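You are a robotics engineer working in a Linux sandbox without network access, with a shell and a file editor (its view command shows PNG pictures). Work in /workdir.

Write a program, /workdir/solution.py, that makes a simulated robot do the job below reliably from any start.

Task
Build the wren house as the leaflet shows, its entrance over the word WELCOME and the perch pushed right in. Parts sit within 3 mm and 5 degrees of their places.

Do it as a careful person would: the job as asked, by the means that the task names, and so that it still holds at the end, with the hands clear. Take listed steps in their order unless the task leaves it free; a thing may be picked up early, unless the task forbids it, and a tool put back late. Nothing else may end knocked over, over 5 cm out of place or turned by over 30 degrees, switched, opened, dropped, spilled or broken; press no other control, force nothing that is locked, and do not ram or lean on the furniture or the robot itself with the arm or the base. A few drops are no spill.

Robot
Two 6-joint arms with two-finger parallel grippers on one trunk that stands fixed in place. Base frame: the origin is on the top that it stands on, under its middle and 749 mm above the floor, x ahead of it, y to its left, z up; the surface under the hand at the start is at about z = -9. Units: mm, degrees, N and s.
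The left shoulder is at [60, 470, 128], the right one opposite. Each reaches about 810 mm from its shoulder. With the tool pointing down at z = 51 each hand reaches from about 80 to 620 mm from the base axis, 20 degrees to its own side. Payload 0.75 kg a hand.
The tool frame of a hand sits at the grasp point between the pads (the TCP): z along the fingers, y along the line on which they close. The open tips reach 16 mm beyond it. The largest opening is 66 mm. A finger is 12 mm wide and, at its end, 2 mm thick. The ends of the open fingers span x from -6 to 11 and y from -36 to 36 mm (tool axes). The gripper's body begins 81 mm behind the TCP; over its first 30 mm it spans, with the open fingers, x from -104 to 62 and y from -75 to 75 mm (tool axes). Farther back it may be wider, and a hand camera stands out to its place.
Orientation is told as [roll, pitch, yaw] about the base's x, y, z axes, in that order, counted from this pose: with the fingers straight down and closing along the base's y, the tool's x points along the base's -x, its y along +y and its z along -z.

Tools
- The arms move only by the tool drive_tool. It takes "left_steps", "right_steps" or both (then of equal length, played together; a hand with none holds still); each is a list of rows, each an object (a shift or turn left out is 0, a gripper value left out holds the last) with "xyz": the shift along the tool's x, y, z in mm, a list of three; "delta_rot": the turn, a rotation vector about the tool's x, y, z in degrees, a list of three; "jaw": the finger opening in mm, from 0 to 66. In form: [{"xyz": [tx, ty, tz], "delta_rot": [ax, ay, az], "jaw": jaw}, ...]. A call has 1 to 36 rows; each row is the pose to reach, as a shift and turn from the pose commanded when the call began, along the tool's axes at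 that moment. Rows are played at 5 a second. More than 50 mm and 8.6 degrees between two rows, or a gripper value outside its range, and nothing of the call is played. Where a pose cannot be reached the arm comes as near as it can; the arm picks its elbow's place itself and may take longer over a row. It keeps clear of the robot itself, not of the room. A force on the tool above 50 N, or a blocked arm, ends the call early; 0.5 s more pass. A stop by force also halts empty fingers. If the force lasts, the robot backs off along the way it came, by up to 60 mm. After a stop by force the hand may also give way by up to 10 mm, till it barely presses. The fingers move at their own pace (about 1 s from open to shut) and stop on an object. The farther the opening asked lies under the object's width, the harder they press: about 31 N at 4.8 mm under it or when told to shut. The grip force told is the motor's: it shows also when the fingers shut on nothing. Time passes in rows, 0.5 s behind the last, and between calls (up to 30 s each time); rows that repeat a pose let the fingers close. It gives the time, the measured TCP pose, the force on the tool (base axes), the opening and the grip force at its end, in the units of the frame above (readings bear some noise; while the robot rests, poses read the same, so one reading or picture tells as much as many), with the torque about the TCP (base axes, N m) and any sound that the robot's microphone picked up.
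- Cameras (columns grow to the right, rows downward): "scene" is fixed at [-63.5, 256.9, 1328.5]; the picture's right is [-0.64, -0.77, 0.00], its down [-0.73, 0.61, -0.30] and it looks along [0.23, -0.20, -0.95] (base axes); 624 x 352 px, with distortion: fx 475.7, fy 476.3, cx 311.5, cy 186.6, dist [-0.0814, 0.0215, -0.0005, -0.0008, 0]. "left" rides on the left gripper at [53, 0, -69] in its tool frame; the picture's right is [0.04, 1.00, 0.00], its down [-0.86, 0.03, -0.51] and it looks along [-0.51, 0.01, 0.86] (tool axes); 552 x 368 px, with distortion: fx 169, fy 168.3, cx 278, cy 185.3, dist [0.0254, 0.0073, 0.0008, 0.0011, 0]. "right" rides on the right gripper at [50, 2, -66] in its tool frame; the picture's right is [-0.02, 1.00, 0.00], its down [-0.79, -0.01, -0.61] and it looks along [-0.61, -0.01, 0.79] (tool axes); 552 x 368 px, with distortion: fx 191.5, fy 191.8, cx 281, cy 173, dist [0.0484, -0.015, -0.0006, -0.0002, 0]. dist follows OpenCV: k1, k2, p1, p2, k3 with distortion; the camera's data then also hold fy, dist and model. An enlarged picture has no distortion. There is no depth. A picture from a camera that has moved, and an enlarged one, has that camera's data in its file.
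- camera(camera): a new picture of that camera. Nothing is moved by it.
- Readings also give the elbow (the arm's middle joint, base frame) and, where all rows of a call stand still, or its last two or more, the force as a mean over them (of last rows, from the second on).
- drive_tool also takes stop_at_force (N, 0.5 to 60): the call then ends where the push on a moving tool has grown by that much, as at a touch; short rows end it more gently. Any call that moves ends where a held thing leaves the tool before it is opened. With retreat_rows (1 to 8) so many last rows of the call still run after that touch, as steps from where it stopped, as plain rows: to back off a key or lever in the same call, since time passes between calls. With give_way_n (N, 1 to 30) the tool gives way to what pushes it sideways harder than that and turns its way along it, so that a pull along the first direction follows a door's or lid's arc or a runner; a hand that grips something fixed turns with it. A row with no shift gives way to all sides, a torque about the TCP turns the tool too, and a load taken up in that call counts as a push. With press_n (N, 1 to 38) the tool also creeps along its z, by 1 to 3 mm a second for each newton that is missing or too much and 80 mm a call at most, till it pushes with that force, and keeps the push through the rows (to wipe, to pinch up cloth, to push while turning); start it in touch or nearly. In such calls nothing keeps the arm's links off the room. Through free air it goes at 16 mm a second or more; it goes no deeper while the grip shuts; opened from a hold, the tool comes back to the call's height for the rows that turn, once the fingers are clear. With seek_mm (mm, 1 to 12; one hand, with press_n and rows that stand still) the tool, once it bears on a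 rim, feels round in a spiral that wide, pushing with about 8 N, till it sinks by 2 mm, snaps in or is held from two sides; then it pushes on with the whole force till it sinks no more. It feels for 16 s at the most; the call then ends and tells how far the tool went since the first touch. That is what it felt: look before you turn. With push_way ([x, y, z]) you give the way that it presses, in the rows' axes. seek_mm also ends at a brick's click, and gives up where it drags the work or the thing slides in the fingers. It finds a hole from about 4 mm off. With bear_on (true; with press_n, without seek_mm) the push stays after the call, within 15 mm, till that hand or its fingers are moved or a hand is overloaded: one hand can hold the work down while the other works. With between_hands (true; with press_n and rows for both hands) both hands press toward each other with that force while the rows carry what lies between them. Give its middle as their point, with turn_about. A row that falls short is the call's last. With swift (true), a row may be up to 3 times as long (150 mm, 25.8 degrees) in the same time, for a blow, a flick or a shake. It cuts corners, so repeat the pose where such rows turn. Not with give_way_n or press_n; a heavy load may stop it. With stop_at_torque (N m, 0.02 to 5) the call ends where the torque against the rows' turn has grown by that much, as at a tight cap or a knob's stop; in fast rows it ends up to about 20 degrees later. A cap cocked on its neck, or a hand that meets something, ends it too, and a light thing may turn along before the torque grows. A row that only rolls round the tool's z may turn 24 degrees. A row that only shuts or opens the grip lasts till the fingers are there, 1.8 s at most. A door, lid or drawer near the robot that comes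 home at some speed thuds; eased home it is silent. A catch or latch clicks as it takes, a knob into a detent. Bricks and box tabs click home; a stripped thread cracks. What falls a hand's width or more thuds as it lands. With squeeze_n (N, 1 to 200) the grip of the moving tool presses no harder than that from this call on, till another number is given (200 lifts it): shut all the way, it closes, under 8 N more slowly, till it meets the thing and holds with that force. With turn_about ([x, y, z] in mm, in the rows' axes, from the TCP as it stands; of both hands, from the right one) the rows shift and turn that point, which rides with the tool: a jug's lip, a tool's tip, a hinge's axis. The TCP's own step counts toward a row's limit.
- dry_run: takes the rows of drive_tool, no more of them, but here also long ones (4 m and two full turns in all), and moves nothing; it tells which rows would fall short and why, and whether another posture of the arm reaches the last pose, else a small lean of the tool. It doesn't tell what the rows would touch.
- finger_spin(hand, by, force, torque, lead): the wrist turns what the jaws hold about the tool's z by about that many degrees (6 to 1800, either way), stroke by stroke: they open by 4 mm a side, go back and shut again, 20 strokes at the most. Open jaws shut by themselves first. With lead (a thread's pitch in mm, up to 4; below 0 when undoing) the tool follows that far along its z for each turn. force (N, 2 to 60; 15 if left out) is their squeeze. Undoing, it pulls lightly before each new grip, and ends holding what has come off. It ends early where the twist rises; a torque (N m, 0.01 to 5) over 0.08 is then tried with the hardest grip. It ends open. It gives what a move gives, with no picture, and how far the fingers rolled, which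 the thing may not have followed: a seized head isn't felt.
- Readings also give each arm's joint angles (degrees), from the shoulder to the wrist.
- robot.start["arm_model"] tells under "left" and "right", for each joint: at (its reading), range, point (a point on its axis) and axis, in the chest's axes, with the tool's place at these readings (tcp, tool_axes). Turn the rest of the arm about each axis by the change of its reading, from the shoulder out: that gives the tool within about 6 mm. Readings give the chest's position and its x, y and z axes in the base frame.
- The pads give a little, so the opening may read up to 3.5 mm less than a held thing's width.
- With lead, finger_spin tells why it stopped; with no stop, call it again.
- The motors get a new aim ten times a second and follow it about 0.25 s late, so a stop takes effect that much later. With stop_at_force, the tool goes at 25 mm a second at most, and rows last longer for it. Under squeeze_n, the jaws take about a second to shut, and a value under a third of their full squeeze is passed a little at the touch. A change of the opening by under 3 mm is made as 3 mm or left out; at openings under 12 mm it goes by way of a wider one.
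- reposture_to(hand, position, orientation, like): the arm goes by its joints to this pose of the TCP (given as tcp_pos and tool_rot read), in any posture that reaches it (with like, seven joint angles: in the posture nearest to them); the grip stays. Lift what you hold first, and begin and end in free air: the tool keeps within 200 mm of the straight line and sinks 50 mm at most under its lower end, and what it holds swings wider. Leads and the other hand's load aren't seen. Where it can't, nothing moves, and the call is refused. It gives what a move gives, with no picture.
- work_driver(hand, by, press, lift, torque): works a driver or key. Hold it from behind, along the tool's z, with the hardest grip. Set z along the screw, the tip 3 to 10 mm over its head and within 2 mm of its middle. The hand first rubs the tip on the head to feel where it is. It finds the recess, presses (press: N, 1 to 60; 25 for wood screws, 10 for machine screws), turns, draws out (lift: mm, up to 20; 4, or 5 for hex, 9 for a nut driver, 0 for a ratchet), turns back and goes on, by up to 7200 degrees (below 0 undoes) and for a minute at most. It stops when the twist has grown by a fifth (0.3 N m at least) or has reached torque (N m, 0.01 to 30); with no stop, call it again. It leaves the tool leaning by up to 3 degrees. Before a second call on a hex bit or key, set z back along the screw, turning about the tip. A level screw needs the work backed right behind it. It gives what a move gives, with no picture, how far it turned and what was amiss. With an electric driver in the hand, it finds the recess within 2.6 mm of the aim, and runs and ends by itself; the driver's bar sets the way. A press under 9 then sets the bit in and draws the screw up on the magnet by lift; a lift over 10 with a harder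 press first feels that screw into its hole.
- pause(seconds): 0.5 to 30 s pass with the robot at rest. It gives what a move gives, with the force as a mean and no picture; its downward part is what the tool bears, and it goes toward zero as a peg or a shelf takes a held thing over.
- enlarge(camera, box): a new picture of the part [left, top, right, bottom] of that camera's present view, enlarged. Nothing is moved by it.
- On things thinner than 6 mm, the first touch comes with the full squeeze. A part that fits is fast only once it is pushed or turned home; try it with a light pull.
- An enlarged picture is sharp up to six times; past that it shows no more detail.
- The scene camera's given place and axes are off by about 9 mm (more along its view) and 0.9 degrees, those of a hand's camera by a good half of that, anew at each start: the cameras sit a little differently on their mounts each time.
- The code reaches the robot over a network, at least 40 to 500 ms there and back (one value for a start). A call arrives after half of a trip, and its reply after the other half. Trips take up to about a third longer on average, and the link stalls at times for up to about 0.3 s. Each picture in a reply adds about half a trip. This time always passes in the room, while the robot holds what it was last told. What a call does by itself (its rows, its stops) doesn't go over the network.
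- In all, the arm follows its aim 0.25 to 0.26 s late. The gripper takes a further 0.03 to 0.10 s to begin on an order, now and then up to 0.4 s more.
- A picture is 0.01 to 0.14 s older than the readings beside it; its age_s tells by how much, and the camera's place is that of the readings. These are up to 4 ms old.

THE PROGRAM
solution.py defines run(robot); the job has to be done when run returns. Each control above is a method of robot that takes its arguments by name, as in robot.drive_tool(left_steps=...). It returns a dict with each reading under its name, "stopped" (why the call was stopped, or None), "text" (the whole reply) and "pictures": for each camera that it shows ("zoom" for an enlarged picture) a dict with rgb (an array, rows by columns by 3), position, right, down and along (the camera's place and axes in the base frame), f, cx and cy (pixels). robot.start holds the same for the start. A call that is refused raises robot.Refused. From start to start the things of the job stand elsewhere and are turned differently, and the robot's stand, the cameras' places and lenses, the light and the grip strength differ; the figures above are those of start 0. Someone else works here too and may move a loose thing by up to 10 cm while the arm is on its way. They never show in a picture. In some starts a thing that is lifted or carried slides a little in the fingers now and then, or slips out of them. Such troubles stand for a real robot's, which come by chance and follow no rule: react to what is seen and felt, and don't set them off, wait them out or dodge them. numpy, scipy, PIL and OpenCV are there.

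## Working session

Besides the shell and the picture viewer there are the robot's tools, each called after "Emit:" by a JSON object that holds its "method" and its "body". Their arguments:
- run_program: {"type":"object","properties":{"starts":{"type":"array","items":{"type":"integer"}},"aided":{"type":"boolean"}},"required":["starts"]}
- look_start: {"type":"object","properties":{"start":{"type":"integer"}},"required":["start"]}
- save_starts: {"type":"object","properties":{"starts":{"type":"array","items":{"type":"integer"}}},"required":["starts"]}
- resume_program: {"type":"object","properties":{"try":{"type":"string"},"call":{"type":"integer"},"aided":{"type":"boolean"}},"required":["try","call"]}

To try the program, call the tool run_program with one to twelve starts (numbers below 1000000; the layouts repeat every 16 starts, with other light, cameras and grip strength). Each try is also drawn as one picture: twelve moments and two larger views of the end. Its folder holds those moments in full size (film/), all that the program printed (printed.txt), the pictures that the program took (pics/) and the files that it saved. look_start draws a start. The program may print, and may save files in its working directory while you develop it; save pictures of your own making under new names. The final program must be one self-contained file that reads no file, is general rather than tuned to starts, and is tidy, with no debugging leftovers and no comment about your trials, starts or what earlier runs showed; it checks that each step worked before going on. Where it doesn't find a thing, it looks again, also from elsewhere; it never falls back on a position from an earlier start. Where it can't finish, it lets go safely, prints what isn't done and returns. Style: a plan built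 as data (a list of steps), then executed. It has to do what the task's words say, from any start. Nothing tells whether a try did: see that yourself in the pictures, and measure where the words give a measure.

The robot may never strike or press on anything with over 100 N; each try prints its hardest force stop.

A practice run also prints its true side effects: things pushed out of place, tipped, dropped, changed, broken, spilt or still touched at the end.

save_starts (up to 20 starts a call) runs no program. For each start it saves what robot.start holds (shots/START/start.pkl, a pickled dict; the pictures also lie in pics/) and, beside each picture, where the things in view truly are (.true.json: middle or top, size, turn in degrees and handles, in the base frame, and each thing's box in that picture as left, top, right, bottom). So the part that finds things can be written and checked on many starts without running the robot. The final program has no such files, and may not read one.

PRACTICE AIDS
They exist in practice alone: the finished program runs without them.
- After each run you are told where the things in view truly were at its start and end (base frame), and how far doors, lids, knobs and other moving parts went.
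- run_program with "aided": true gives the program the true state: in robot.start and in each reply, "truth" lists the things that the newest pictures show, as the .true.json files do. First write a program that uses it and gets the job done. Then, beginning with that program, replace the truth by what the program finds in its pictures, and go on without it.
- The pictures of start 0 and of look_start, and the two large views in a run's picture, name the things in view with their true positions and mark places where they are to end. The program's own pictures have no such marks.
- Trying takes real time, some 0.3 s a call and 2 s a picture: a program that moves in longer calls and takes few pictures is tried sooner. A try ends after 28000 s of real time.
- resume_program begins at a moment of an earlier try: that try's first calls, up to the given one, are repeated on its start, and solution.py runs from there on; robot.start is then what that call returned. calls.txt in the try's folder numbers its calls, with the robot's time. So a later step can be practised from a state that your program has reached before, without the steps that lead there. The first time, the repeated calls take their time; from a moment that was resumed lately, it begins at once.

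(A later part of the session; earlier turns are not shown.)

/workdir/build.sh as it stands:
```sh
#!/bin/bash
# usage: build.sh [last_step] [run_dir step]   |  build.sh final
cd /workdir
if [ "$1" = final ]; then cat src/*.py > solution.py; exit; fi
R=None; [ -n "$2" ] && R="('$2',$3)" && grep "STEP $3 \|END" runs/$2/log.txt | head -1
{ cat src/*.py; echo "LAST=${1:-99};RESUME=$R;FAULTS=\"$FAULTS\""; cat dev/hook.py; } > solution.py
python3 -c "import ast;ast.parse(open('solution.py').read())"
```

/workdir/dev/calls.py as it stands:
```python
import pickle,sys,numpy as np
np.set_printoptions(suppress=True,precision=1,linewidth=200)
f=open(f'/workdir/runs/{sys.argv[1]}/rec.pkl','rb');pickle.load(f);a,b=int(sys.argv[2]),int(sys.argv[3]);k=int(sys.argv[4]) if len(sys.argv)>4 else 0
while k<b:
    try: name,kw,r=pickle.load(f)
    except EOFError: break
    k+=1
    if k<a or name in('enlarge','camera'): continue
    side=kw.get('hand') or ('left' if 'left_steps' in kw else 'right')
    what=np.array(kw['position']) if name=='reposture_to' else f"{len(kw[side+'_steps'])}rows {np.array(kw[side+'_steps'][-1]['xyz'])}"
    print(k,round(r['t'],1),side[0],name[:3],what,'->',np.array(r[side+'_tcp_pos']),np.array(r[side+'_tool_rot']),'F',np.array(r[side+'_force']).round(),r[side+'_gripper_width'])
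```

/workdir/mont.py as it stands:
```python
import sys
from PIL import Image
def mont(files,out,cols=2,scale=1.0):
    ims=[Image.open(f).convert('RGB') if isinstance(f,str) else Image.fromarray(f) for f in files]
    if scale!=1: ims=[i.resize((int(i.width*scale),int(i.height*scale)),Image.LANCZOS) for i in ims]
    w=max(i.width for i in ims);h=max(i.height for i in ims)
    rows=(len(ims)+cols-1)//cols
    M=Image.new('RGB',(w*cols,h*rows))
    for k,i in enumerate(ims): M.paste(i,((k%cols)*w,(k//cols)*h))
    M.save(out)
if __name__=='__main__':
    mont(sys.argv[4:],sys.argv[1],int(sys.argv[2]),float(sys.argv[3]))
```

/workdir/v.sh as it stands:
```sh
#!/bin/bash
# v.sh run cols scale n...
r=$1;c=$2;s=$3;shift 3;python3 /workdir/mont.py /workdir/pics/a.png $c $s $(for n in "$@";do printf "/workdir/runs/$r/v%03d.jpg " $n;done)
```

Emit:
{"method": "resume_program", "body": {"try": "045_start201", "call": 1010}}

```text
start 201: the program ran to its end; ended at 1766 s after 127 calls; force stops 0; side effects: none; picture: runs/047_start201/film.png
truly, at the start (base frame, mm): wren house floor middle [371.0, 48.0, 8.0], turned 82.0 degrees; entrance gable middle [373.0, 283.0, 66.0], turned 85.0 degrees; plain gable middle [443.0, 277.0, 66.0], turned -95.0 degrees; side board middle [304.0, 358.0, 21.0], turned 85.0 degrees; side board middle [292.0, 221.0, 21.0], turned 85.0 degrees; side board middle [239.0, 364.0, 21.0], turned -95.0 degrees; side board middle [228.0, 226.0, 21.0], turned -95.0 degrees; roof slat middle [379.0, -141.0, 13.0], turned 88.0 degrees; roof slat middle [359.0, -214.0, 13.0], turned 86.0 degrees; roof slat middle [340.0, -299.0, 13.0], turned 84.0 degrees; roof slat middle [336.0, -371.0, 13.0], turned 90.0 degrees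; ridge beam middle [164.0, -210.0, 22.0], turned -94.0 degrees; chimney pot middle [249.0, -131.0, 19.0], turned -43.0 degrees; perch middle [181.0, -338.0, 6.0], turned -104.0 degrees; wall rack middle [336.0, 286.0, 2.0], turned -95.0 degrees; roof rack middle [295.0, -252.0, -1.0], turned -95.0 degrees
truly, at the end (base frame, mm): wren house floor middle [274.0, 21.0, 8.0], turned 3.0 degrees; entrance gable middle [276.0, -23.0, 77.0], turned 3.0 degrees; plain gable middle [270.0, 98.0, 77.0], turned -177.0 degrees; side board middle [331.0, 40.0, 32.0], turned 93.0 degrees; side board middle [215.0, 34.0, 32.0], turned -87.0 degrees; side board middle [215.0, 34.0, 75.0], turned 93.0 degrees; roof slat middle [305.0, 39.0, 133.0], turned -177.0 degrees; roof slat middle [341.0, 41.0, 107.0], turned 3.0 degrees; roof slat middle [206.0, 33.0, 107.0], turned 3.0 degrees; roof slat middle [242.0, 35.0, 133.0], turned -177.0 degrees; ridge beam middle [273.0, 37.0, 149.0], turned -87.0 degrees; chimney pot middle [273.0, 37.0, 178.0], turned 19.0 degrees; perch middle [277.0, -47.0, 53.0], turned -1.0 degrees; wall rack middle [335.0, 287.0, 2.0], turned -95.0 degrees; roof rack middle [294.0, -252.0, -1.0], turned -95.0 degrees
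```

```bash
cd /workdir; cut -c1-170 runs/047_start201/log.txt | tail -32; cat s.sh
```

```text
1038|1587s see 209 slat=0.96 @[186.1 42.7 101.6 -7.1]
1041|1591s see 210 slat=0.97 @[186.1 42.7 101.6 -7.1]
1045|1595s see 211 slat=0.94 @[186. 42.7 101.6 -7.2]
1047|1600s grip 42.2
1049|1602s see 212 slat=0.92 @[161.4 45.5 138.1 -6.7]
1049|1602s grasp left 27.8 jaw 63 tip [  0.  -12.9   1.7] z [ 0.   0.2 -1. ] q [-89.  11. 105.  42.  58. -19.]
1049|1602s grasp left 27.8 jaw 63 tip [ 0.  12.9  1.7] z [-0.  -0.2 -1. ] q [-88.  28.  79.  36.  86. 168.]
1057|1633s see 213 slat=0.92 @[129.2 239.8 23. -179.8]
1065|1644s see 214 slat=0.87 @[129.6 240.2 -12.1 179.1]
1065|1644s DID set_down 
1065|1644s grasp left 28.2 jaw 63 tip [0.  0.  0.3] z [ 0.   0.2 -1. ] q [-88.  13. 102.  42.  59. -19.]
1069|1656s see 215 slat=0.96 @[129.4 239.6 -12.1 179.1]
1072|1660s see 216 slat=0.94 @[129.6 239.5 -12.1 179.1]
1079|1667s see 217 slat=0.91 @[129.7 239.6 -12.2 179.1]
1081|1672s grip 42.2
1083|1674s see 218 slat=0.88 lips [-90. 199. -21.6] [-86.1 198.9 -24.2] ang [-0.6 35.4 -2.1] d[0.2 -0. -0.5 0.5 0.3 1.1]
1086|1680s see 219 floor=0.81 @[261.3 28. 7.8 1.5]
1090|1688s see 220 floor=0.84 slat=0.93 @[261. 28. 7.7 1.5] lips [0.4 0. 35. ] [0.7 0. 34.9] ang [-0.1 0.1 -0.1] d[0.4 0.1 -0.7 0. 0.2 1.1]
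1093|1691s see 221 floor=0.83 slat=0.93 @[261. 28. 7.8 1.5] lips [-0.6 1.1 22.9] [-0.5 1.1 22.8] ang [-0.1 0.1 -0.1] d[0.4 0.1 -0.6 0. 0.3 1.1]
1099|1697s see 222 floor=0.82 slat=0.94 @[261.1 28. 7.8 1.5] lips [-0.1 -0.1 17.4] [-0.1 -0.1 17.4] ang [-0. 0.1 0. ] d[0.4 0.1 -0.6 0.1 0.3 1.1]
1104|1701s see 223 floor=0.79 slat=0.94 @[261.1 27.6 7.8 1.4] lips [-0.3 0.1 9.7] [-0.3 0.1 9. ] ang [-0.3 0.1 -0. ] d[0.4 0.1 -0.5 0.2 0.3 1. ]
1107|1705s see 224 floor=0.70 slat=0.95 @[261.5 24.6 7.9 1.4] lips [-1.1 -0.9 10.9] [-0. -1. 7.7] ang [-1.5 -0.6 -0.5] d[0.4 0.1 -0.5 0.2 0.3 1. ]
1109|1713s urge 1
1111|1713s see 225 floor=0.69 slat=0.93 @[264.6 20.5 8. 1.9] lips [-1.2 -1.3 11.2] [-0. -1.4 7.5] ang [-1.7 -0.6 -0.6] d[0.4 0.1 -0.5 0.1 0.6 0.9]
1113|1720s urge 2
1115|1720s see 226 floor=0.73 slat=0.94 @[269.5 15.2 8. 2.6] lips [-1.4 -1.3 11.7] [0. -1.4 7.1] ang [-2.2 -0.6 -0.7] d[0.3 0.1 -0.5 0. 1. 0.8]
1120|1728s see 227 floor=0.88 slat=0.95 @[269.3 17.8 7.9 2.7] lips [-0.8 0.2 0. ] [-1. 0.2 -0.2] ang [-0.1 -0.2 0.1] d[-0.7 0.5 -4.2 -0.3 -0.2 -0.4]
1120|1728s letgo
1127|1740s see 228 floor=0.86 @[269.1 18. 7.9 2.6]
1133|1754s see 229 floor=0.87 @[269.2 18.1 8. 2.7]
1133|1754s END
1133|1754s OFF pla 0.6/0.1 ent 0.4/0.5 boa 0.8/0.1 boa 0.5/0.2 boa 0.8/1.2 boa 0.9/0.5 bea 0.2/0.4 sla 1.2/0.1 sla 0.7/0.2 sla 0.9/0.5 pot 0.5/0.2 per 1.6/3.4 sla 1.0/0.4
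#!/bin/bash
# s.sh run_prefix : compact events per start
for d in /workdir/runs/$1*; do python3 - $d <<'P'
import sys,re
out=[];last=None
for l in open(sys.argv[1]+'/log.txt'):
    w=l.split()
    if len(w)<2: continue
    k=w[1];s=None
    if k=='STEP': s='|'+w[2]
    elif k=='enter': s='X'
    elif k=='tamp': s='T'
    elif k=='urge': s='u'
    elif k=='see' and w[3].startswith('W'): s='w'
    elif k in('TROUBLE','STOPPED','SOUND','REFUSED','slow','DID','INJ'): s='['+' '.join(w[1:3] if k in('DID','INJ') else w[1:])[:60].replace('TROUBLE ','').replace('DID ','').replace('the ','')+']'
    elif k=='OFF': s=' OFF '+' '.join(a+b for a,b in zip(w[2::2],w[3::2]) if float(b.split('/')[0])>1.3 or float(b.split('/')[1])>1.5)
    if s and (s!=last or len(s)==1): out.append(s)
    last=s or last
print(sys.argv[1].split('start')[1]+':',re.sub(r'(\|\d+)+(?=\|)','',''.join(out)))
P
done
```

View /workdir/runs/047_start201/film.png

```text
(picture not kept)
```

```bash
cd /workdir && ./build.sh && for r in 041 042 045; do grep -h " OFF " runs/${r}_*/log.txt | grep -o "per [0-9./]*" | tr '\n' ' '; done; echo
```

```text
per 1.4/0.8 per 1.7/3.8 per 1.3/2.5 per 1.3/0.5 per 1.0/0.9 per 1.1/0.5 per 1.1/0.8 per 1.1/0.4 per 1.4/0.2 per 0.9/0.2 per 1.3/0.3 per 1.4/0.2 per 1.4/0.2 per 1.2/0.5 per 1.0/0.4 per 1.3/0.2 per 1.0/0.2 per 1.0/0.6 per 1.1/1.1 per 1.3/2.3 per 1.0/0.4 per 1.0/1.8 per 1.1/0.2 per 1.5/0.4 per 1.3/0.2 per 1.2/0.2 per 1.3/0.5 per 1.4/0.4 per 1.4/0.3 per 1.3/0.6 per 1.2/0.2 per 0.9/1.4 
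```

Emit:
{"method": "run_program", "body": {"starts": [210,201,211,212,213,214,215,216,218,219,221,223]}}

```text
start 210: the program ran to its end; ended at 1477 s after 921 calls; force stops 0; side effects: none; picture: runs/048_start210/film.png
truly, at the start (base frame, mm): wren house floor middle [369.0, -56.0, 8.0], turned -84.0 degrees; entrance gable middle [349.0, 233.0, 63.0], turned 97.0 degrees; plain gable middle [414.0, 241.0, 63.0], turned -83.0 degrees; side board middle [271.0, 289.0, 20.0], turned 97.0 degrees; side board middle [286.0, 160.0, 20.0], turned 97.0 degrees; side board middle [210.0, 282.0, 20.0], turned -83.0 degrees; side board middle [225.0, 153.0, 20.0], turned -83.0 degrees; roof slat middle [428.0, -175.0, 13.0], turned 88.0 degrees; roof slat middle [436.0, -256.0, 13.0], turned -85.0 degrees; roof slat middle [459.0, -321.0, 13.0], turned 101.0 degrees; roof slat middle [467.0, -383.0, 13.0], turned 98.0 degrees; ridge beam middle [274.0, -282.0, 22.0], turned 96.0 degrees; chimney pot middle [334.0, -294.0, 19.0], turned -141.0 degrees; perch middle [318.0, -397.0, 7.0], turned 95.0 degrees; roof rack middle [381.0, -297.0, 0.0], turned -80.0 degrees; wall rack middle [313.0, 229.0, 2.0], turned -83.0 degrees
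truly, at the end (base frame, mm): wren house floor middle [259.0, -18.0, 8.0], turned 0.0 degrees; entrance gable middle [259.0, -59.0, 73.0], turned 0.0 degrees; plain gable middle [259.0, 54.0, 73.0], turned -180.0 degrees; side board middle [314.0, -2.0, 31.0], turned -90.0 degrees; side board middle [204.0, -3.0, 31.0], turned -90.0 degrees; side board middle [204.0, -3.0, 71.0], turned 90.0 degrees; roof slat middle [195.0, -3.0, 101.0], turned 0.0 degrees; roof slat middle [323.0, -2.0, 101.0], turned 0.0 degrees; roof slat middle [229.0, -2.0, 125.0], turned -180.0 degrees; roof slat middle [289.0, -2.0, 125.0], turned 0.0 degrees; ridge beam middle [259.0, -2.0, 140.0], turned 90.0 degrees; chimney pot middle [259.0, -2.0, 168.0], turned 69.0 degrees; perch middle [260.0, -81.0, 51.0], turned 1.0 degrees; roof rack middle [381.0, -297.0, 0.0], turned -80.0 degrees; wall rack middle [312.0, 228.0, 2.0], turned -83.0 degrees

start 201: the program ran to its end; ended at 1511 s after 1054 calls; force stops 0; side effects: none; picture: runs/048_start201/film.png
truly, at the start (base frame, mm): wren house floor middle [371.0, 48.0, 8.0], turned 82.0 degrees; entrance gable middle [373.0, 283.0, 66.0], turned 85.0 degrees; plain gable middle [443.0, 277.0, 66.0], turned -95.0 degrees; side board middle [304.0, 358.0, 21.0], turned 85.0 degrees; side board middle [292.0, 221.0, 21.0], turned 85.0 degrees; side board middle [239.0, 364.0, 21.0], turned -95.0 degrees; side board middle [228.0, 226.0, 21.0], turned -95.0 degrees; roof slat middle [379.0, -141.0, 13.0], turned 88.0 degrees; roof slat middle [359.0, -214.0, 13.0], turned 86.0 degrees; roof slat middle [340.0, -299.0, 13.0], turned 84.0 degrees; roof slat middle [336.0, -371.0, 13.0], turned 90.0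 degrees; ridge beam middle [164.0, -210.0, 22.0], turned -94.0 degrees; chimney pot middle [249.0, -131.0, 19.0], turned -43.0 degrees; perch middle [181.0, -338.0, 6.0], turned -104.0 degrees; wall rack middle [336.0, 286.0, 2.0], turned -95.0 degrees; roof rack middle [295.0, -252.0, -1.0], turned -95.0 degrees
truly, at the end (base frame, mm): wren house floor middle [259.0, 27.0, 8.0], turned 0.0 degrees; entrance gable middle [260.0, -17.0, 77.0], turned 0.0 degrees; plain gable middle [259.0, 103.0, 77.0], turned -180.0 degrees; side board middle [317.0, 44.0, 32.0], turned 90.0 degrees; side board middle [201.0, 43.0, 32.0], turned -90.0 degrees; side board middle [201.0, 43.0, 75.0], turned 90.0 degrees; roof slat middle [291.0, 43.0, 133.0], turned -180.0 degrees; roof slat middle [327.0, 44.0, 107.0], turned -180.0 degrees; roof slat middle [191.0, 43.0, 107.0], turned -180.0 degrees; roof slat middle [228.0, 43.0, 133.0], turned -180.0 degrees; ridge beam middle [259.0, 43.0, 149.0], turned -90.0 degrees; chimney pot middle [259.0, 44.0, 178.0], turned -118.0 degrees; perch middle [260.0, -40.0, 54.0], turned 1.0 degrees; wall rack middle [335.0, 287.0, 2.0], turned -95.0 degrees; roof rack middle [293.0, -252.0, -1.0], turned -95.0 degrees

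start 211: the program ran to its end; ended at 1240 s after 700 calls; force stops 0; side effects: wren slat1 is still touched; picture: runs/048_start211/film.png
truly, at the start (base frame, mm): wren house floor middle [308.0, 5.0, 7.0], turned -87.0 degrees; entrance gable middle [341.0, 277.0, 63.0], turned 93.0 degrees; plain gable middle [409.0, 281.0, 63.0], turned -87.0 degrees; side board middle [264.0, 340.0, 19.0], turned 93.0 degrees; side board middle [343.0, 183.0, 19.0], turned 10.0 degrees; side board middle [202.0, 336.0, 19.0], turned -87.0 degrees; side board middle [209.0, 203.0, 19.0], turned -87.0 degrees; roof slat middle [392.0, -138.0, 10.0], turned 93.0 degrees; roof slat middle [396.0, -200.0, 10.0], turned 94.0 degrees; roof slat middle [399.0, -262.0, 10.0], turned 94.0 degrees; roof slat middle [403.0, -324.0, 10.0], turned 91.0 degrees; ridge beam middle [227.0, -221.0, 20.0], turned 86.0 degrees; chimney pot middle [284.0, -250.0, 17.0], turned -125.0 degrees; perch middle [274.0, -328.0, 4.0], turned 92.0 degrees; roof rack middle [338.0, -235.0, -2.0], turned -86.0 degrees; wall rack middle [305.0, 275.0, 1.0], turned -87.0 degrees
truly, at the end (base frame, mm): wren house floor middle [132.0, 107.0, 7.0], turned -5.0 degrees; entrance gable middle [128.0, 65.0, 73.0], turned -5.0 degrees; plain gable middle [139.0, 181.0, 73.0], turned 175.0 degrees; side board middle [77.0, 127.0, 72.0], turned -95.0 degrees; side board middle [189.0, 117.0, 72.0], turned 85.0 degrees; side board middle [189.0, 118.0, 30.0], turned 85.0 degrees; side board middle [77.0, 128.0, 30.0], turned 85.0 degrees; roof slat middle [392.0, -138.0, 10.0], turned 93.0 degrees; roof slat middle [282.0, -519.0, 215.0], turned -35.0 degrees; roof slat middle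 [399.0, -262.0, 10.0], turned 94.0 degrees; roof slat middle [199.0, 117.0, 103.0], turned -5.0 degrees; ridge beam middle [133.0, 123.0, 143.0], turned 85.0 degrees; chimney pot middle [284.0, -250.0, 17.0], turned -125.0 degrees; perch middle [274.0, -328.0, 4.0], turned 92.0 degrees; wall rack middle [302.0, 318.0, 1.0], turned -99.0 degrees; roof rack middle [338.0, -235.0, -2.0], turned -86.0 degrees
FAILED step 10 the right hand finds no free way

start 212: the program ran to its end; ended at 2970 s after 2099 calls; force stops 0; side effects: none; picture: runs/048_start212/film.png
truly, at the start (base frame, mm): wren house floor middle [405.0, 14.0, 7.0], turned -97.0 degrees; entrance gable middle [428.0, 275.0, 57.0], turned 83.0 degrees; plain gable middle [488.0, 268.0, 57.0], turned -97.0 degrees; side board middle [370.0, 343.0, 18.0], turned 83.0 degrees; side board middle [391.0, 270.0, 18.0], turned 93.0 degrees; side board middle [314.0, 349.0, 18.0], turned -97.0 degrees; side board middle [300.0, 230.0, 18.0], turned -97.0 degrees; roof slat middle [390.0, -182.0, 11.0], turned 85.0 degrees; roof slat middle [397.0, -238.0, 11.0], turned 83.0 degrees; roof slat middle [390.0, -297.0, 11.0], turned 83.0 degrees; roof slat middle [366.0, -364.0, 11.0], turned 75.0 degrees; ridge beam middle [228.0, -222.0, 19.0], turned 86.0 degrees; chimney pot middle [268.0, -261.0, 16.0], turned -17.0 degrees; perch middle [237.0, -335.0, 5.0], turned -97.0 degrees; roof rack middle [333.0, -260.0, -1.0], turned -97.0 degrees; wall rack middle [396.0, 279.0, 1.0], turned -97.0 degrees
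truly, at the end (base frame, mm): wren house floor middle [270.0, 71.0, 7.0], turned -5.0 degrees; entrance gable middle [266.0, 33.0, 66.0], turned -5.0 degrees; plain gable middle [275.0, 137.0, 66.0], turned 175.0 degrees; side board middle [221.0, 89.0, 65.0], turned -95.0 degrees; side board middle [321.0, 81.0, 28.0], turned -95.0 degrees; side board middle [220.0, 89.0, 28.0], turned -95.0 degrees; roof slat middle [298.0, 83.0, 115.0], turned 175.0 degrees; roof slat middle [243.0, 87.0, 115.0], turned -5.0 degrees; roof slat middle [212.0, 90.0, 93.0], turned -5.0 degrees; roof slat middle [329.0, 80.0, 93.0], turned -5.0 degrees; ridge beam middle [271.0, 85.0, 129.0], turned -95.0 degrees; chimney pot middle [271.0, 85.0, 154.0], turned 70.0 degrees; perch middle [264.0, 13.0, 46.0], turned -5.0 degrees; wall rack middle [396.0, 279.0, 1.0], turned -97.0 degrees; roof rack middle [333.0, -260.0, -1.0], turned -97.0 degrees

start 213: the program ran to its end; ended at 1118 s after 957 calls; force stops 0; side effects: none; picture: runs/048_start213/film.png
truly, at the start (base frame, mm): wren house floor middle [383.0, -80.0, 7.0], turned -110.0 degrees; entrance gable middle [432.0, 215.0, 57.0], turned 85.0 degrees; plain gable middle [493.0, 210.0, 57.0], turned -95.0 degrees; side board middle [371.0, 281.0, 18.0], turned 85.0 degrees; side board middle [398.0, 233.0, 18.0], turned -95.0 degrees; side board middle [314.0, 285.0, 18.0], turned -95.0 degrees; side board middle [156.0, 174.0, 10.0], turned 15.0 degrees; roof slat middle [413.0, -222.0, 11.0], turned 93.0 degrees; roof slat middle [415.0, -285.0, 11.0], turned 85.0 degrees; roof slat middle [406.0, -343.0, 11.0], turned 90.0 degrees; roof slat middle [433.0, -412.0, 11.0], turned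 84.0 degrees; ridge beam middle [245.0, -281.0, 19.0], turned 77.0 degrees; chimney pot middle [300.0, -254.0, 16.0], turned 8.0 degrees; perch middle [259.0, -400.0, 5.0], turned 85.0 degrees; roof rack middle [360.0, -321.0, -1.0], turned -95.0 degrees; wall rack middle [399.0, 218.0, 1.0], turned -95.0 degrees
truly, at the end (base frame, mm): wren house floor middle [257.0, 2.0, 7.0], turned 0.0 degrees; entrance gable middle [258.0, -36.0, 67.0], turned 0.0 degrees; plain gable middle [257.0, 69.0, 67.0], turned -180.0 degrees; side board middle [206.0, 16.0, 65.0], turned -90.0 degrees; side board middle [308.0, 16.0, 65.0], turned -90.0 degrees; side board middle [308.0, 16.0, 27.0], turned 90.0 degrees; side board middle [206.0, 16.0, 27.0], turned 90.0 degrees; roof slat middle [198.0, 16.0, 93.0], turned 0.0 degrees; roof slat middle [285.0, 16.0, 116.0], turned -180.0 degrees; roof slat middle [230.0, 16.0, 116.0], turned -180.0 degrees; roof slat middle [317.0, 16.0, 93.0], turned 0.0 degrees; ridge beam middle [257.0, 16.0, 130.0], turned 90.0 degrees; chimney pot middle [257.0, 16.0, 155.0], turned 68.0 degrees; perch middle [258.0, -57.0, 46.0], turned 0.0 degrees; roof rack middle [360.0, -323.0, -1.0], turned -95.0 degrees; wall rack middle [399.0, 218.0, 1.0], turned -95.0 degrees

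start 214: the program ran to its end; ended at 1437 s after 960 calls; force stops 0; side effects: none; picture: runs/048_start214/film.png
truly, at the start (base frame, mm): wren house floor middle [395.0, 16.0, 12.0], turned -169.0 degrees; entrance gable middle [458.0, 302.0, 66.0], turned 91.0 degrees; plain gable middle [393.0, 301.0, 66.0], turned 90.0 degrees; side board middle [344.0, 316.0, 24.0], turned -88.0 degrees; side board middle [324.0, 237.0, 24.0], turned 90.0 degrees; side board middle [263.0, 364.0, 24.0], turned -90.0 degrees; side board middle [264.0, 236.0, 24.0], turned -90.0 degrees; roof slat middle [430.0, -155.0, 17.0], turned 93.0 degrees; roof slat middle [430.0, -215.0, 17.0], turned 90.0 degrees; roof slat middle [422.0, -287.0, 17.0], turned 77.0 degrees; roof slat middle [430.0, -351.0, 17.0], turned 73.0 degrees; ridge beam middle [254.0, -209.0, 25.0], turned 98.0 degrees; chimney pot middle [288.0, -142.0, 22.0], turned -49.0 degrees; perch middle [274.0, -328.0, 10.0], turned -93.0 degrees; wall rack middle [358.0, 301.0, 6.0], turned -90.0 degrees; roof rack middle [366.0, -244.0, 4.0], turned -90.0 degrees
truly, at the end (base frame, mm): wren house floor middle [255.0, 8.0, 12.0], turned 2.0 degrees; entrance gable middle [256.0, -32.0, 76.0], turned 2.0 degrees; plain gable middle [253.0, 79.0, 76.0], turned -178.0 degrees; side board middle [200.0, 22.0, 34.0], turned -88.0 degrees; side board middle [308.0, 25.0, 34.0], turned -88.0 degrees; side board middle [200.0, 22.0, 75.0], turned 92.0 degrees; roof slat middle [225.0, 22.0, 128.0], turned 2.0 degrees; roof slat middle [284.0, 24.0, 128.0], turned -178.0 degrees; roof slat middle [192.0, 21.0, 104.0], turned 2.0 degrees; roof slat middle [317.0, 25.0, 104.0], turned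 2.0 degrees; ridge beam middle [254.0, 23.0, 143.0], turned -88.0 degrees; chimney pot middle [254.0, 23.0, 170.0], turned -32.0 degrees; perch middle [257.0, -54.0, 54.0], turned 2.0 degrees; wall rack middle [358.0, 301.0, 6.0], turned -90.0 degrees; roof rack middle [366.0, -244.0, 4.0], turned -90.0 degrees

start 215: the program ran to its end; ended at 1419 s after 1099 calls; force stops 0; side effects: none; picture: runs/048_start215/film.png
truly, at the start (base frame, mm): wren house floor middle [401.0, -49.0, 11.0], turned -88.0 degrees; entrance gable middle [490.0, 229.0, 68.0], turned 88.0 degrees; plain gable middle [420.0, 232.0, 68.0], turned -92.0 degrees; side board middle [347.0, 303.0, 24.0], turned 88.0 degrees; side board middle [342.0, 166.0, 24.0], turned 88.0 degrees; side board middle [282.0, 306.0, 24.0], turned -92.0 degrees; side board middle [278.0, 168.0, 24.0], turned -92.0 degrees; roof slat middle [431.0, -213.0, 14.0], turned 88.0 degrees; roof slat middle [429.0, -276.0, 14.0], turned 87.0 degrees; roof slat middle [427.0, -338.0, 14.0], turned 88.0 degrees; roof slat middle [426.0, -401.0, 14.0], turned 88.0 degrees; ridge beam middle [255.0, -268.0, 24.0], turned 88.0 degrees; chimney pot middle [308.0, -279.0, 21.0], turned 164.0 degrees; perch middle [284.0, -391.0, 8.0], turned -87.0 degrees; wall rack middle [382.0, 233.0, 4.0], turned -92.0 degrees; roof rack middle [370.0, -305.0, 1.0], turned -92.0 degrees
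truly, at the end (base frame, mm): wren house floor middle [254.0, -14.0, 11.0], turned 1.0 degrees; entrance gable middle [254.0, -58.0, 79.0], turned 1.0 degrees; plain gable middle [253.0, 62.0, 79.0], turned -179.0 degrees; side board middle [312.0, 2.0, 34.0], turned 91.0 degrees; side board middle [196.0, 1.0, 34.0], turned 90.0 degrees; side board middle [196.0, 1.0, 78.0], turned 91.0 degrees; roof slat middle [285.0, 2.0, 135.0], turned -179.0 degrees; roof slat middle [222.0, 1.0, 135.0], turned 1.0 degrees; roof slat middle [321.0, 3.0, 110.0], turned -179.0 degrees; roof slat middle [186.0, 1.0, 110.0], turned 1.0 degrees; ridge beam middle [254.0, 2.0, 151.0], turned 91.0 degrees; chimney pot middle [254.0, 1.0, 180.0], turned -135.0 degrees; perch middle [255.0, -81.0, 55.0], turned 1.0 degrees; roof rack middle [376.0, -305.0, 1.0], turned -92.0 degrees; wall rack middle [382.0, 233.0, 4.0], turned -92.0 degrees

start 216: the program ran to its end; ended at 1074 s after 844 calls; force stops 0; side effects: none; picture: runs/048_start216/film.png
truly, at the start (base frame, mm): wren house floor middle [437.0, -15.0, 8.0], turned 176.0 degrees; entrance gable middle [384.0, 269.0, 59.0], turned 95.0 degrees; plain gable middle [446.0, 275.0, 59.0], turned -85.0 degrees; side board middle [313.0, 324.0, 19.0], turned 95.0 degrees; side board middle [324.0, 203.0, 19.0], turned 95.0 degrees; side board middle [256.0, 319.0, 19.0], turned -85.0 degrees; side board middle [267.0, 198.0, 19.0], turned -85.0 degrees; roof slat middle [454.0, -168.0, 14.0], turned 98.0 degrees; roof slat middle [469.0, -222.0, 14.0], turned 101.0 degrees; roof slat middle [478.0, -302.0, 14.0], turned 88.0 degrees; roof slat middle [474.0, -383.0, 14.0], turned -76.0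 degrees; ridge beam middle [255.0, -252.0, 13.0], turned 95.0 degrees; chimney pot middle [349.0, -193.0, 18.0], turned 50.0 degrees; perch middle [325.0, -353.0, 7.0], turned 83.0 degrees; wall rack middle [351.0, 266.0, 2.0], turned -85.0 degrees; roof rack middle [408.0, -271.0, 1.0], turned -83.0 degrees
truly, at the end (base frame, mm): wren house floor middle [256.0, 11.0, 8.0], turned 1.0 degrees; entrance gable middle [256.0, -27.0, 68.0], turned 1.0 degrees; plain gable middle [255.0, 78.0, 68.0], turned -179.0 degrees; side board middle [307.0, 26.0, 29.0], turned -89.0 degrees; side board middle [205.0, 25.0, 67.0], turned -89.0 degrees; side board middle [205.0, 25.0, 29.0], turned 91.0 degrees; side board middle [307.0, 26.0, 67.0], turned 91.0 degrees; roof slat middle [228.0, 25.0, 117.0], turned -179.0 degrees; roof slat middle [283.0, 26.0, 117.0], turned -179.0 degrees; roof slat middle [315.0, 26.0, 95.0], turned -179.0 degrees; roof slat middle [196.0, 25.0, 95.0], turned -179.0 degrees; ridge beam middle [256.0, 25.0, 131.0], turned 90.0 degrees; chimney pot middle [255.0, 25.0, 157.0], turned -69.0 degrees; perch middle [256.0, -48.0, 48.0], turned 0.0 degrees; wall rack middle [351.0, 266.0, 2.0], turned -85.0 degrees; roof rack middle [409.0, -269.0, 1.0], turned -84.0 degrees

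start 218: the program ran to its end; ended at 1111 s after 892 calls; force stops 0; side effects: none; picture: runs/048_start218/film.png
truly, at the start (base frame, mm): wren house floor middle [350.0, 12.0, 16.0], turned -88.0 degrees; entrance gable middle [391.0, 300.0, 69.0], turned 83.0 degrees; plain gable middle [455.0, 292.0, 69.0], turned -97.0 degrees; side board middle [395.0, 189.0, 28.0], turned -16.0 degrees; side board middle [314.0, 245.0, 28.0], turned 83.0 degrees; side board middle [269.0, 379.0, 28.0], turned -97.0 degrees; side board middle [254.0, 252.0, 28.0], turned -97.0 degrees; roof slat middle [386.0, -136.0, 21.0], turned 77.0 degrees; roof slat middle [365.0, -207.0, 21.0], turned 92.0 degrees; roof slat middle [368.0, -270.0, 21.0], turned 97.0 degrees; roof slat middle [321.0, -334.0, 21.0], turned 88.0 degrees; ridge beam middle [201.0, -182.0, 29.0], turned 83.0 degrees; chimney pot middle [228.0, -256.0, 26.0], turned 118.0 degrees; perch middle [188.0, -295.0, 14.0], turned 89.0 degrees; roof rack middle [298.0, -233.0, 8.0], turned -97.0 degrees; wall rack middle [356.0, 304.0, 10.0], turned -97.0 degrees
truly, at the end (base frame, mm): wren house floor middle [256.0, 39.0, 16.0], turned 0.0 degrees; entrance gable middle [257.0, -1.0, 79.0], turned 0.0 degrees; plain gable middle [257.0, 110.0, 79.0], turned 180.0 degrees; side board middle [311.0, 54.0, 38.0], turned 90.0 degrees; side board middle [203.0, 55.0, 38.0], turned -90.0 degrees; side board middle [203.0, 55.0, 78.0], turned 90.0 degrees; roof slat middle [320.0, 54.0, 107.0], turned 180.0 degrees; roof slat middle [194.0, 55.0, 107.0], turned 180.0 degrees; roof slat middle [228.0, 55.0, 131.0], turned 180.0 degrees; roof slat middle [286.0, 54.0, 131.0],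 turned 0.0 degrees; ridge beam middle [257.0, 55.0, 146.0], turned 90.0 degrees; chimney pot middle [258.0, 54.0, 173.0], turned 177.0 degrees; perch middle [257.0, -23.0, 58.0], turned 0.0 degrees; wall rack middle [356.0, 304.0, 10.0], turned -97.0 degrees; roof rack middle [298.0, -233.0, 8.0], turned -97.0 degrees

start 219: the program ran to its end; ended at 1155 s after 835 calls; force stops 0; side effects: none; picture: runs/048_start219/film.png
truly, at the start (base frame, mm): wren house floor middle [353.0, 23.0, 12.0], turned -92.0 degrees; entrance gable middle [391.0, 300.0, 65.0], turned 89.0 degrees; plain gable middle [456.0, 299.0, 65.0], turned -91.0 degrees; side board middle [322.0, 365.0, 24.0], turned 89.0 degrees; side board middle [387.0, 189.0, 24.0], turned -10.0 degrees; side board middle [262.0, 366.0, 24.0], turned -91.0 degrees; side board middle [260.0, 238.0, 24.0], turned -91.0 degrees; roof slat middle [416.0, -151.0, 16.0], turned -84.0 degrees; roof slat middle [410.0, -216.0, 16.0], turned 89.0 degrees; roof slat middle [400.0, -273.0, 16.0], turned 93.0 degrees; roof slat middle [414.0, -345.0, 16.0], turned 94.0 degrees; ridge beam middle [227.0, -219.0, 24.0], turned 96.0 degrees; chimney pot middle [298.0, -202.0, 21.0], turned 119.0 degrees; perch middle [259.0, -330.0, 9.0], turned 81.0 degrees; wall rack middle [356.0, 300.0, 6.0], turned -91.0 degrees; roof rack middle [343.0, -245.0, 3.0], turned -91.0 degrees
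truly, at the end (base frame, mm): wren house floor middle [260.0, 11.0, 12.0], turned 1.0 degrees; entrance gable middle [261.0, -29.0, 75.0], turned 1.0 degrees; plain gable middle [259.0, 82.0, 75.0], turned -179.0 degrees; side board middle [205.0, 26.0, 34.0], turned -89.0 degrees; side board middle [314.0, 27.0, 34.0], turned 91.0 degrees; side board middle [206.0, 25.0, 74.0], turned 91.0 degrees; roof slat middle [197.0, 25.0, 104.0], turned 1.0 degrees; roof slat middle [289.0, 27.0, 127.0], turned -179.0 degrees; roof slat middle [230.0, 26.0, 127.0], turned 1.0 degrees; roof slat middle [323.0, 27.0, 104.0], turned 1.0 degrees; ridge beam middle [259.0, 26.0, 142.0], turned 91.0 degrees; chimney pot middle [259.0, 26.0, 169.0], turned 44.0 degrees; perch middle [261.0, -51.0, 54.0], turned 1.0 degrees; wall rack middle [356.0, 300.0, 6.0], turned -91.0 degrees; roof rack middle [342.0, -249.0, 3.0], turned -91.0 degrees

start 221: the program ran to its end; ended at 1132 s after 883 calls; force stops 0; side effects: none; picture: runs/048_start221/film.png
truly, at the start (base frame, mm): wren house floor middle [369.0, 15.0, 15.0], turned -93.0 degrees; entrance gable middle [401.0, 307.0, 71.0], turned 91.0 degrees; plain gable middle [468.0, 308.0, 71.0], turned -89.0 degrees; side board middle [327.0, 372.0, 28.0], turned 91.0 degrees; side board middle [329.0, 239.0, 28.0], turned 92.0 degrees; side board middle [265.0, 371.0, 28.0], turned -89.0 degrees; side board middle [267.0, 238.0, 28.0], turned -89.0 degrees; roof slat middle [433.0, -111.0, 18.0], turned -69.0 degrees; roof slat middle [428.0, -193.0, 18.0], turned 90.0 degrees; roof slat middle [443.0, -267.0, 18.0], turned -90.0 degrees; roof slat middle [459.0, -339.0, 18.0], turned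 79.0 degrees; ridge beam middle [264.0, -193.0, 28.0], turned 92.0 degrees; chimney pot middle [312.0, -190.0, 25.0], turned -31.0 degrees; perch middle [275.0, -357.0, 12.0], turned 83.0 degrees; roof rack middle [379.0, -233.0, 6.0], turned -89.0 degrees; wall rack middle [365.0, 306.0, 9.0], turned -89.0 degrees
truly, at the end (base frame, mm): wren house floor middle [250.0, 31.0, 15.0], turned 0.0 degrees; entrance gable middle [251.0, -11.0, 81.0], turned 0.0 degrees; plain gable middle [250.0, 104.0, 81.0], turned -180.0 degrees; side board middle [306.0, 47.0, 38.0], turned 90.0 degrees; side board middle [194.0, 46.0, 80.0], turned 90.0 degrees; side board middle [194.0, 47.0, 38.0], turned 90.0 degrees; roof slat middle [185.0, 46.0, 111.0], turned 0.0 degrees; roof slat middle [220.0, 46.0, 135.0], turned -180.0 degrees; roof slat middle [281.0, 47.0, 135.0], turned 0.0 degrees; roof slat middle [316.0, 47.0, 111.0], turned 0.0 degrees; ridge beam middle [250.0, 47.0, 150.0], turned 90.0 degrees; chimney pot middle [250.0, 47.0, 178.0], turned -16.0 degrees; perch middle [251.0, -33.0, 59.0], turned 0.0 degrees; wall rack middle [365.0, 306.0, 9.0], turned -89.0 degrees; roof rack middle [378.0, -231.0, 6.0], turned -90.0 degrees

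start 223: the program ran to its end; ended at 1180 s after 895 calls; force stops 0; side effects: none; picture: runs/048_start223/film.png
truly, at the start (base frame, mm): wren house floor middle [342.0, -51.0, 11.0], turned -92.0 degrees; entrance gable middle [395.0, 250.0, 64.0], turned 85.0 degrees; plain gable middle [459.0, 245.0, 64.0], turned -95.0 degrees; side board middle [331.0, 320.0, 23.0], turned 85.0 degrees; side board middle [424.0, 196.0, 23.0], turned 89.0 degrees; side board middle [272.0, 325.0, 23.0], turned -95.0 degrees; side board middle [261.0, 199.0, 23.0], turned -95.0 degrees; roof slat middle [379.0, -188.0, 15.0], turned 80.0 degrees; roof slat middle [378.0, -252.0, 15.0], turned -96.0 degrees; roof slat middle [389.0, -315.0, 15.0], turned 78.0 degrees; roof slat middle [358.0, -402.0, 15.0], turned 73.0 degrees; ridge beam middle [215.0, -239.0, 24.0], turned 83.0 degrees; chimney pot middle [264.0, -210.0, 21.0], turned -174.0 degrees; perch middle [224.0, -363.0, 9.0], turned 85.0 degrees; roof rack middle [317.0, -285.0, 3.0], turned -95.0 degrees; wall rack middle [360.0, 253.0, 5.0], turned -95.0 degrees
truly, at the end (base frame, mm): wren house floor middle [255.0, 4.0, 11.0], turned 0.0 degrees; entrance gable middle [255.0, -36.0, 74.0], turned 0.0 degrees; plain gable middle [255.0, 74.0, 74.0], turned 180.0 degrees; side board middle [201.0, 19.0, 73.0], turned -90.0 degrees; side board middle [201.0, 19.0, 33.0], turned -90.0 degrees; side board middle [309.0, 18.0, 33.0], turned -90.0 degrees; roof slat middle [193.0, 19.0, 102.0], turned 0.0 degrees; roof slat middle [284.0, 19.0, 126.0], turned 0.0 degrees; roof slat middle [226.0, 19.0, 126.0], turned 180.0 degrees; roof slat middle [317.0, 18.0, 102.0], turned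 0.0 degrees; ridge beam middle [255.0, 19.0, 140.0], turned 90.0 degrees; chimney pot middle [255.0, 19.0, 167.0], turned -113.0 degrees; perch middle [255.0, -58.0, 53.0], turned 0.0 degrees; roof rack middle [316.0, -289.0, 3.0], turned -95.0 degrees; wall rack middle [359.0, 253.0, 5.0], turned -95.0 degrees
```

```bash
cd /workdir && cp -r src src_048 && ./s.sh 048 | cut -c1-900
```

```text
201: |3w|11X|12T|14[REFUSED reposture_to it found no way there; nothing moved][right arm fell short]w[set_down]wwww|15 OFF per1.4/0.3
210: |1w[floor isn't where it was][right hand finds no place to look from][refind]|3w|4T|8uX|14ww|15 OFF 
211: |1ww|3uX|10w[house doesn't show where it should][left hand finds no place to look from][refind]w[house doesn't show where it should][refind][there is no room to put slat down][right hand finds no free way][there is no room to put slat down][right hand finds no free way][there is no room to put slat down][right hand finds no free way][there is no room to put slat down][right hand finds no free way][there is no room to put slat down]
212: |1[STOPPED stopped in row 8 (left hand): held thing left th][left arm stopped in row 8 (left hand): held ][left hand finds no place to look from][refind]|3w|4w|5XXX|6wwXXwXXXuu|7ww|8XXXu|14wwwwwwTwTwT[perch won't go home][reckon]wwTwTwT[perch won't go home][reckon]wwTwTT[perch won't go home][reckon]TTT[perch won't go home][reckon]TTT[perch won't go home][reckon]TwwTT[perch won't go home][reckon]wT|15 OFF boa0.3/1.9 boa2.1/2.3 boa1.6/0.9
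213: |3w|5w|8XXuX|12ww|14www|15 OFF boa1.6/0.1
214: |8uXX|14[fingers missed perch][refind]ww|15 OFF 
215: |2w|3w|4X|7w|8XuXuX|10w|14[fingers missed perch][refind]www[set_down]w|15 OFF boa1.5/0.5 boa1.1/2.8
216: |7w|14w|15 OFF boa0.6/1.6
218: |1w|8uXX|14ww|15 OFF 
219: |14ww|15 OFF 
221: |1ww|5w|11X|14[fingers missed perch][refind][fingers missed perch][refind]|15 OFF 
223: |1w|3w|6X|7w|14ww|15 OFF per1.5/0.2
```

View /workdir/runs/048_start211/film.png

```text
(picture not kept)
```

```bash
cd /workdir && cat l.sh; W=175 ./l.sh 048_start211 9 | head -60
```

```text
#!/bin/bash
# l.sh run from_step [to_step]
sed -n "/STEP $2 /,/STEP ${3:-99} /p" /workdir/runs/$1/log.txt | sed 's/@\[[^]]*\] lips//; s/|[0-9]*s//; s/ see / #/; s/floor=0/F/' | cut -c1-${W:-130}
531 STEP 9 first lower roof slat real 1316 cpu 101
531 grasp right 9.2 jaw 54 tip [ 0.   0.  -1.6] z [ 0.   0.5 -0.9] q [ 59.  69.  11.  18. 143. -32.]
536 #105 slat=0.97 @[403.7 -322.7 4.8 91.4]
539 #106 slat=0.97 @[403.8 -322.7 4.9 91.3]
548 #107 slat=0.94 @[403.9 -322.8 4.9 91.2]
550 grip 40.5
552 #108 slat=0.94 lips [151.3 -296.5 42.2] [54.1 -419.1 -25.2] ang [-28.1 -26.6 88.9] d[0.1 -0. -0.1 0.1 -0.3 -0.2]
555 #109 F.94 @[255.8 20.2 9.3 -0.4]
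559 #110 F.92 slat=0.86  [0.6 -0. 28.8] [0.3 -0. 27. ] ang [-0.9 0.1 0.1] d[-2.3 -0. 3.7 0.2 -0.8 -0.2]
562 #111 F.92 slat=0.87  [0.2 0.4 22.6] [0.2 0.4 22.1] ang [-0.2 0.2 -0. ] d[-1.9 -0. 4. 0.2 -0.7 -0.2]
572 #112 F.94 slat=0.88  [0.1 0.1 16.3] [-0.4 0.1 16.1] ang [-0.1 0. 0.2] d[-1.9 -0. 4.1 0.2 -0.7 -0.2]
575 #113 F.92 slat=0.90  [0.9 0.2 8.8] [0.5 0.2 8.5] ang [-0.1 0.1 0.2] d[-1.9 -0. 4.1 0.3 -0.7 -0.2]
578 #114 F.92 slat=0.90  [0.7 -0.2 -0.1] [0.1 -0.2 0.2] ang [0.1 -0.3 0.3] d[-1.9 -0. 4.1 0.2 -0.7 -0.2]
583 #115 F.91 slat=0.89  [0.8 -0.6 -0.2] [0.9 -0.6 -0.1] ang [0.1 -0.3 -0.1] d[0.8 -0.5 -0.3 0. -0.3 -0.1]
583 letgo
583 STEP 10 second lower roof slat real 1443 cpu 112
583 grasp right 11.7 jaw 54 tip [ 0.  12.5 -1.6] z [ 0.  -0.5 -0.9] q [  85.   13.  108.  -53.   35. -156.]
588 #116 slat=0.97 @[395.5 -198.1 5. 93.8]
591 #117 slat=0.97 @[395.7 -198. 5. 93.8]
601 #118 slat=0.95 @[395.7 -198.1 5. 93.8]
603 grip 40.5
605 #119 slat=0.93 lips [92.9 -177.2 -124.7] [190.2 -287.6 -191.5] ang [-26.1 27.4 -83.2] d[0.6 0. -0.3 -0.3 0.3 -0.2]
608 #120 F.82 @[256.1 21.1 9.3 -0.4]
612 #121 WWF.13 slat=0.87  [22.4 7.6 49.6] [57.4 1.4 34.8] ang [-4.5 18.5 -18.3] d[4.4 -1.6 -3.2 10.9 -5.1 15.1]
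612 TROUBLE the house doesn't show where it should
613 grip 42.0
621 TROUBLE the left hand finds no place to look from
629 DID refind [  1.   -0.    0.  201.5   0.    1.    0.   53.7  -0.   -0.    1.   10.2]
636 #122 F.79 @[200.6 53.8 10.2 2.7]
640 #123 WWF.09 slat=0.77  [42.5 -3.4 22.2] [49.4 -3.7 17.2] ang [-2.4 1.7 -3.4] d[5.4 -2.3 -3.1 14.2 -5.7 13.7]
640 TROUBLE the house doesn't show where it should
641 grip 40.7
661 DID refind [  1.    0.1   0.  130.5  -0.1   1.    0.  107.1  -0.   -0.    1.   10.3]
661 TROUBLE there is no room to put the slat down
662 grip 40.7
669 #124 F.76 @[130.3 108.2 10.3 -4.9]
669 TROUBLE the right hand finds no free way
670 grip 40.5
670 TROUBLE there is no room to put the slat down
671 grip 40.5
678 #125 F.77 @[130.4 108. 10.3 -4.9]
678 TROUBLE the right hand finds no free way
679 grip 40.5
679 TROUBLE there is no room to put the slat down
680 grip 40.5
687 #126 F.78 @[130.2 108.3 10.3 -4.9]
687 TROUBLE the right hand finds no free way
688 grip 40.5
688 TROUBLE there is no room to put the slat down
689 grip 40.5
696 #127 F.77 @[130.1 108.5 10.3 -4.9]
696 TROUBLE the right hand finds no free way
696 FAILED the right hand finds no free way
696 TROUBLE there is no room to put the slat down
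```

```bash
cd /workdir/dev && python3 calls.py 048_start211 603 615 | cut -c1-200; python3 calls.py 048_start211 630 642 | cut -c1-200; cd ..; ./v.sh 048_start211 2 0.8 120 121 122 123
```

```text
603 936.7 r dri 7rows [0. 0. 0.] -> [ 376.7 -204.5   15.8] [   0.3   30.  -176.5] F [1. 1. 0.] 40.5
604 939.1 r dri 8rows [ 28.8  -1.9 -44.1] -> [ 376.9 -205.1   59.5] [   0.3   29.7 -176.8] F [ 1. -0. -8.] 40.5
606 942.7 l dri 8rows [  97.6 -155.3   67.2] -> [182.5 165.5 200. ] [-57.7 -16.7 -15.5] F [ 7. -5.  1.] 29.4
607 943.9 l rep [181.2 165.4 205.2] -> [182.3 165.8 199.8] [-57.7 -16.6 -15.4] F [ 8. -5.  2.] 29.4
609 953.1 r dri 20rows [-134.9 -226.  -151.8] -> [208.5   4.8 170. ] [ 39.9  29.4 -78.9] F [  5. -12.  29.] 41.8
610 954.3 r rep [173.   12.2 139. ] -> [208.3   5.3 168.3] [ 39.7  29.4 -79. ] F [  5. -14.  21.] 42.2
613 959.5 r dri 6rows [0. 0. 0.] -> [206.7   6.1 161.5] [ 38.7  29.2 -79.8] F [ 6. -8. 21.] 42.0
614 961.5 l dri 5rows [-12.7 -32.4 -19.1] -> [182.2 165.5 233.3] [-57.8 -16.5 -15.4] F [ 1. -2. -6.] 29.4
615 964.2 r dri 9rows [ 30.2  89.8 -64. ] -> [207.6   6.3 227.7] [ 38.7  29.1 -79.9] F [ 1.  1. -7.] 40.9
630 1024.8 l dri 14rows [  55.7  388.6 -166.3] -> [294.9 497.4 229.4] [  1.2  -2.3 -70.8] F [8. 1. 3.] 29.4
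631 1025.9 l rep [292.6 498.7 232.5] -> [294.5 497.8 229.1] [  1.1  -2.2 -70.8] F [7. 0. 1.] 29.4
632 1027.6 r dri 3rows [-1.4 -5.4 -1.2] -> [ 289.  -499.6  228.2] [ 0.8 -0.9 71. ] F [-6.  1. -4.] 40.7
633 1028.8 r rep [ 292.8 -500.1  233.3] -> [ 289.1 -499.5  228.2] [ 0.9 -0.9 71. ] F [-7.  2. -5.] 40.7
634 1033.2 l dri 16rows [-224.2 -261.    34.8] -> [122.5 199.9 194.4] [-63.9  -5.   -5.4] F [ 7. -4.  3.] 29.4
635 1034.3 l rep [122.7 199.5 197.4] -> [122.5 199.9 194.4] [-63.9  -4.9  -5.3] F [ 3. -6.  2.] 29.4
637 1043.2 r dri 33rows [-456.6  337.6   99.7] -> [169.3  32.6 147.1] [ 56.4  18.2 -60.3] F [10. -8.  9.] 40.7
638 1044.4 r rep [122.1  43.1 142.5] -> [168.6  33.1 147.4] [ 56.5  18.1 -60.1] F [11. -8.  8.] 40.7
641 1049.1 r dri 6rows [0. 0. 0.] -> [167.2  34.9 148.3] [ 56.9  18.1 -59.6] F [11. -5.  8.] 40.7
642 1051.0 l dri 5rows [ -3.9 -49.9 -21.8] -> [121.5 198.8 242. ] [-64.3  -4.7  -5.2] F [-0. -2. -7.] 29.4
```

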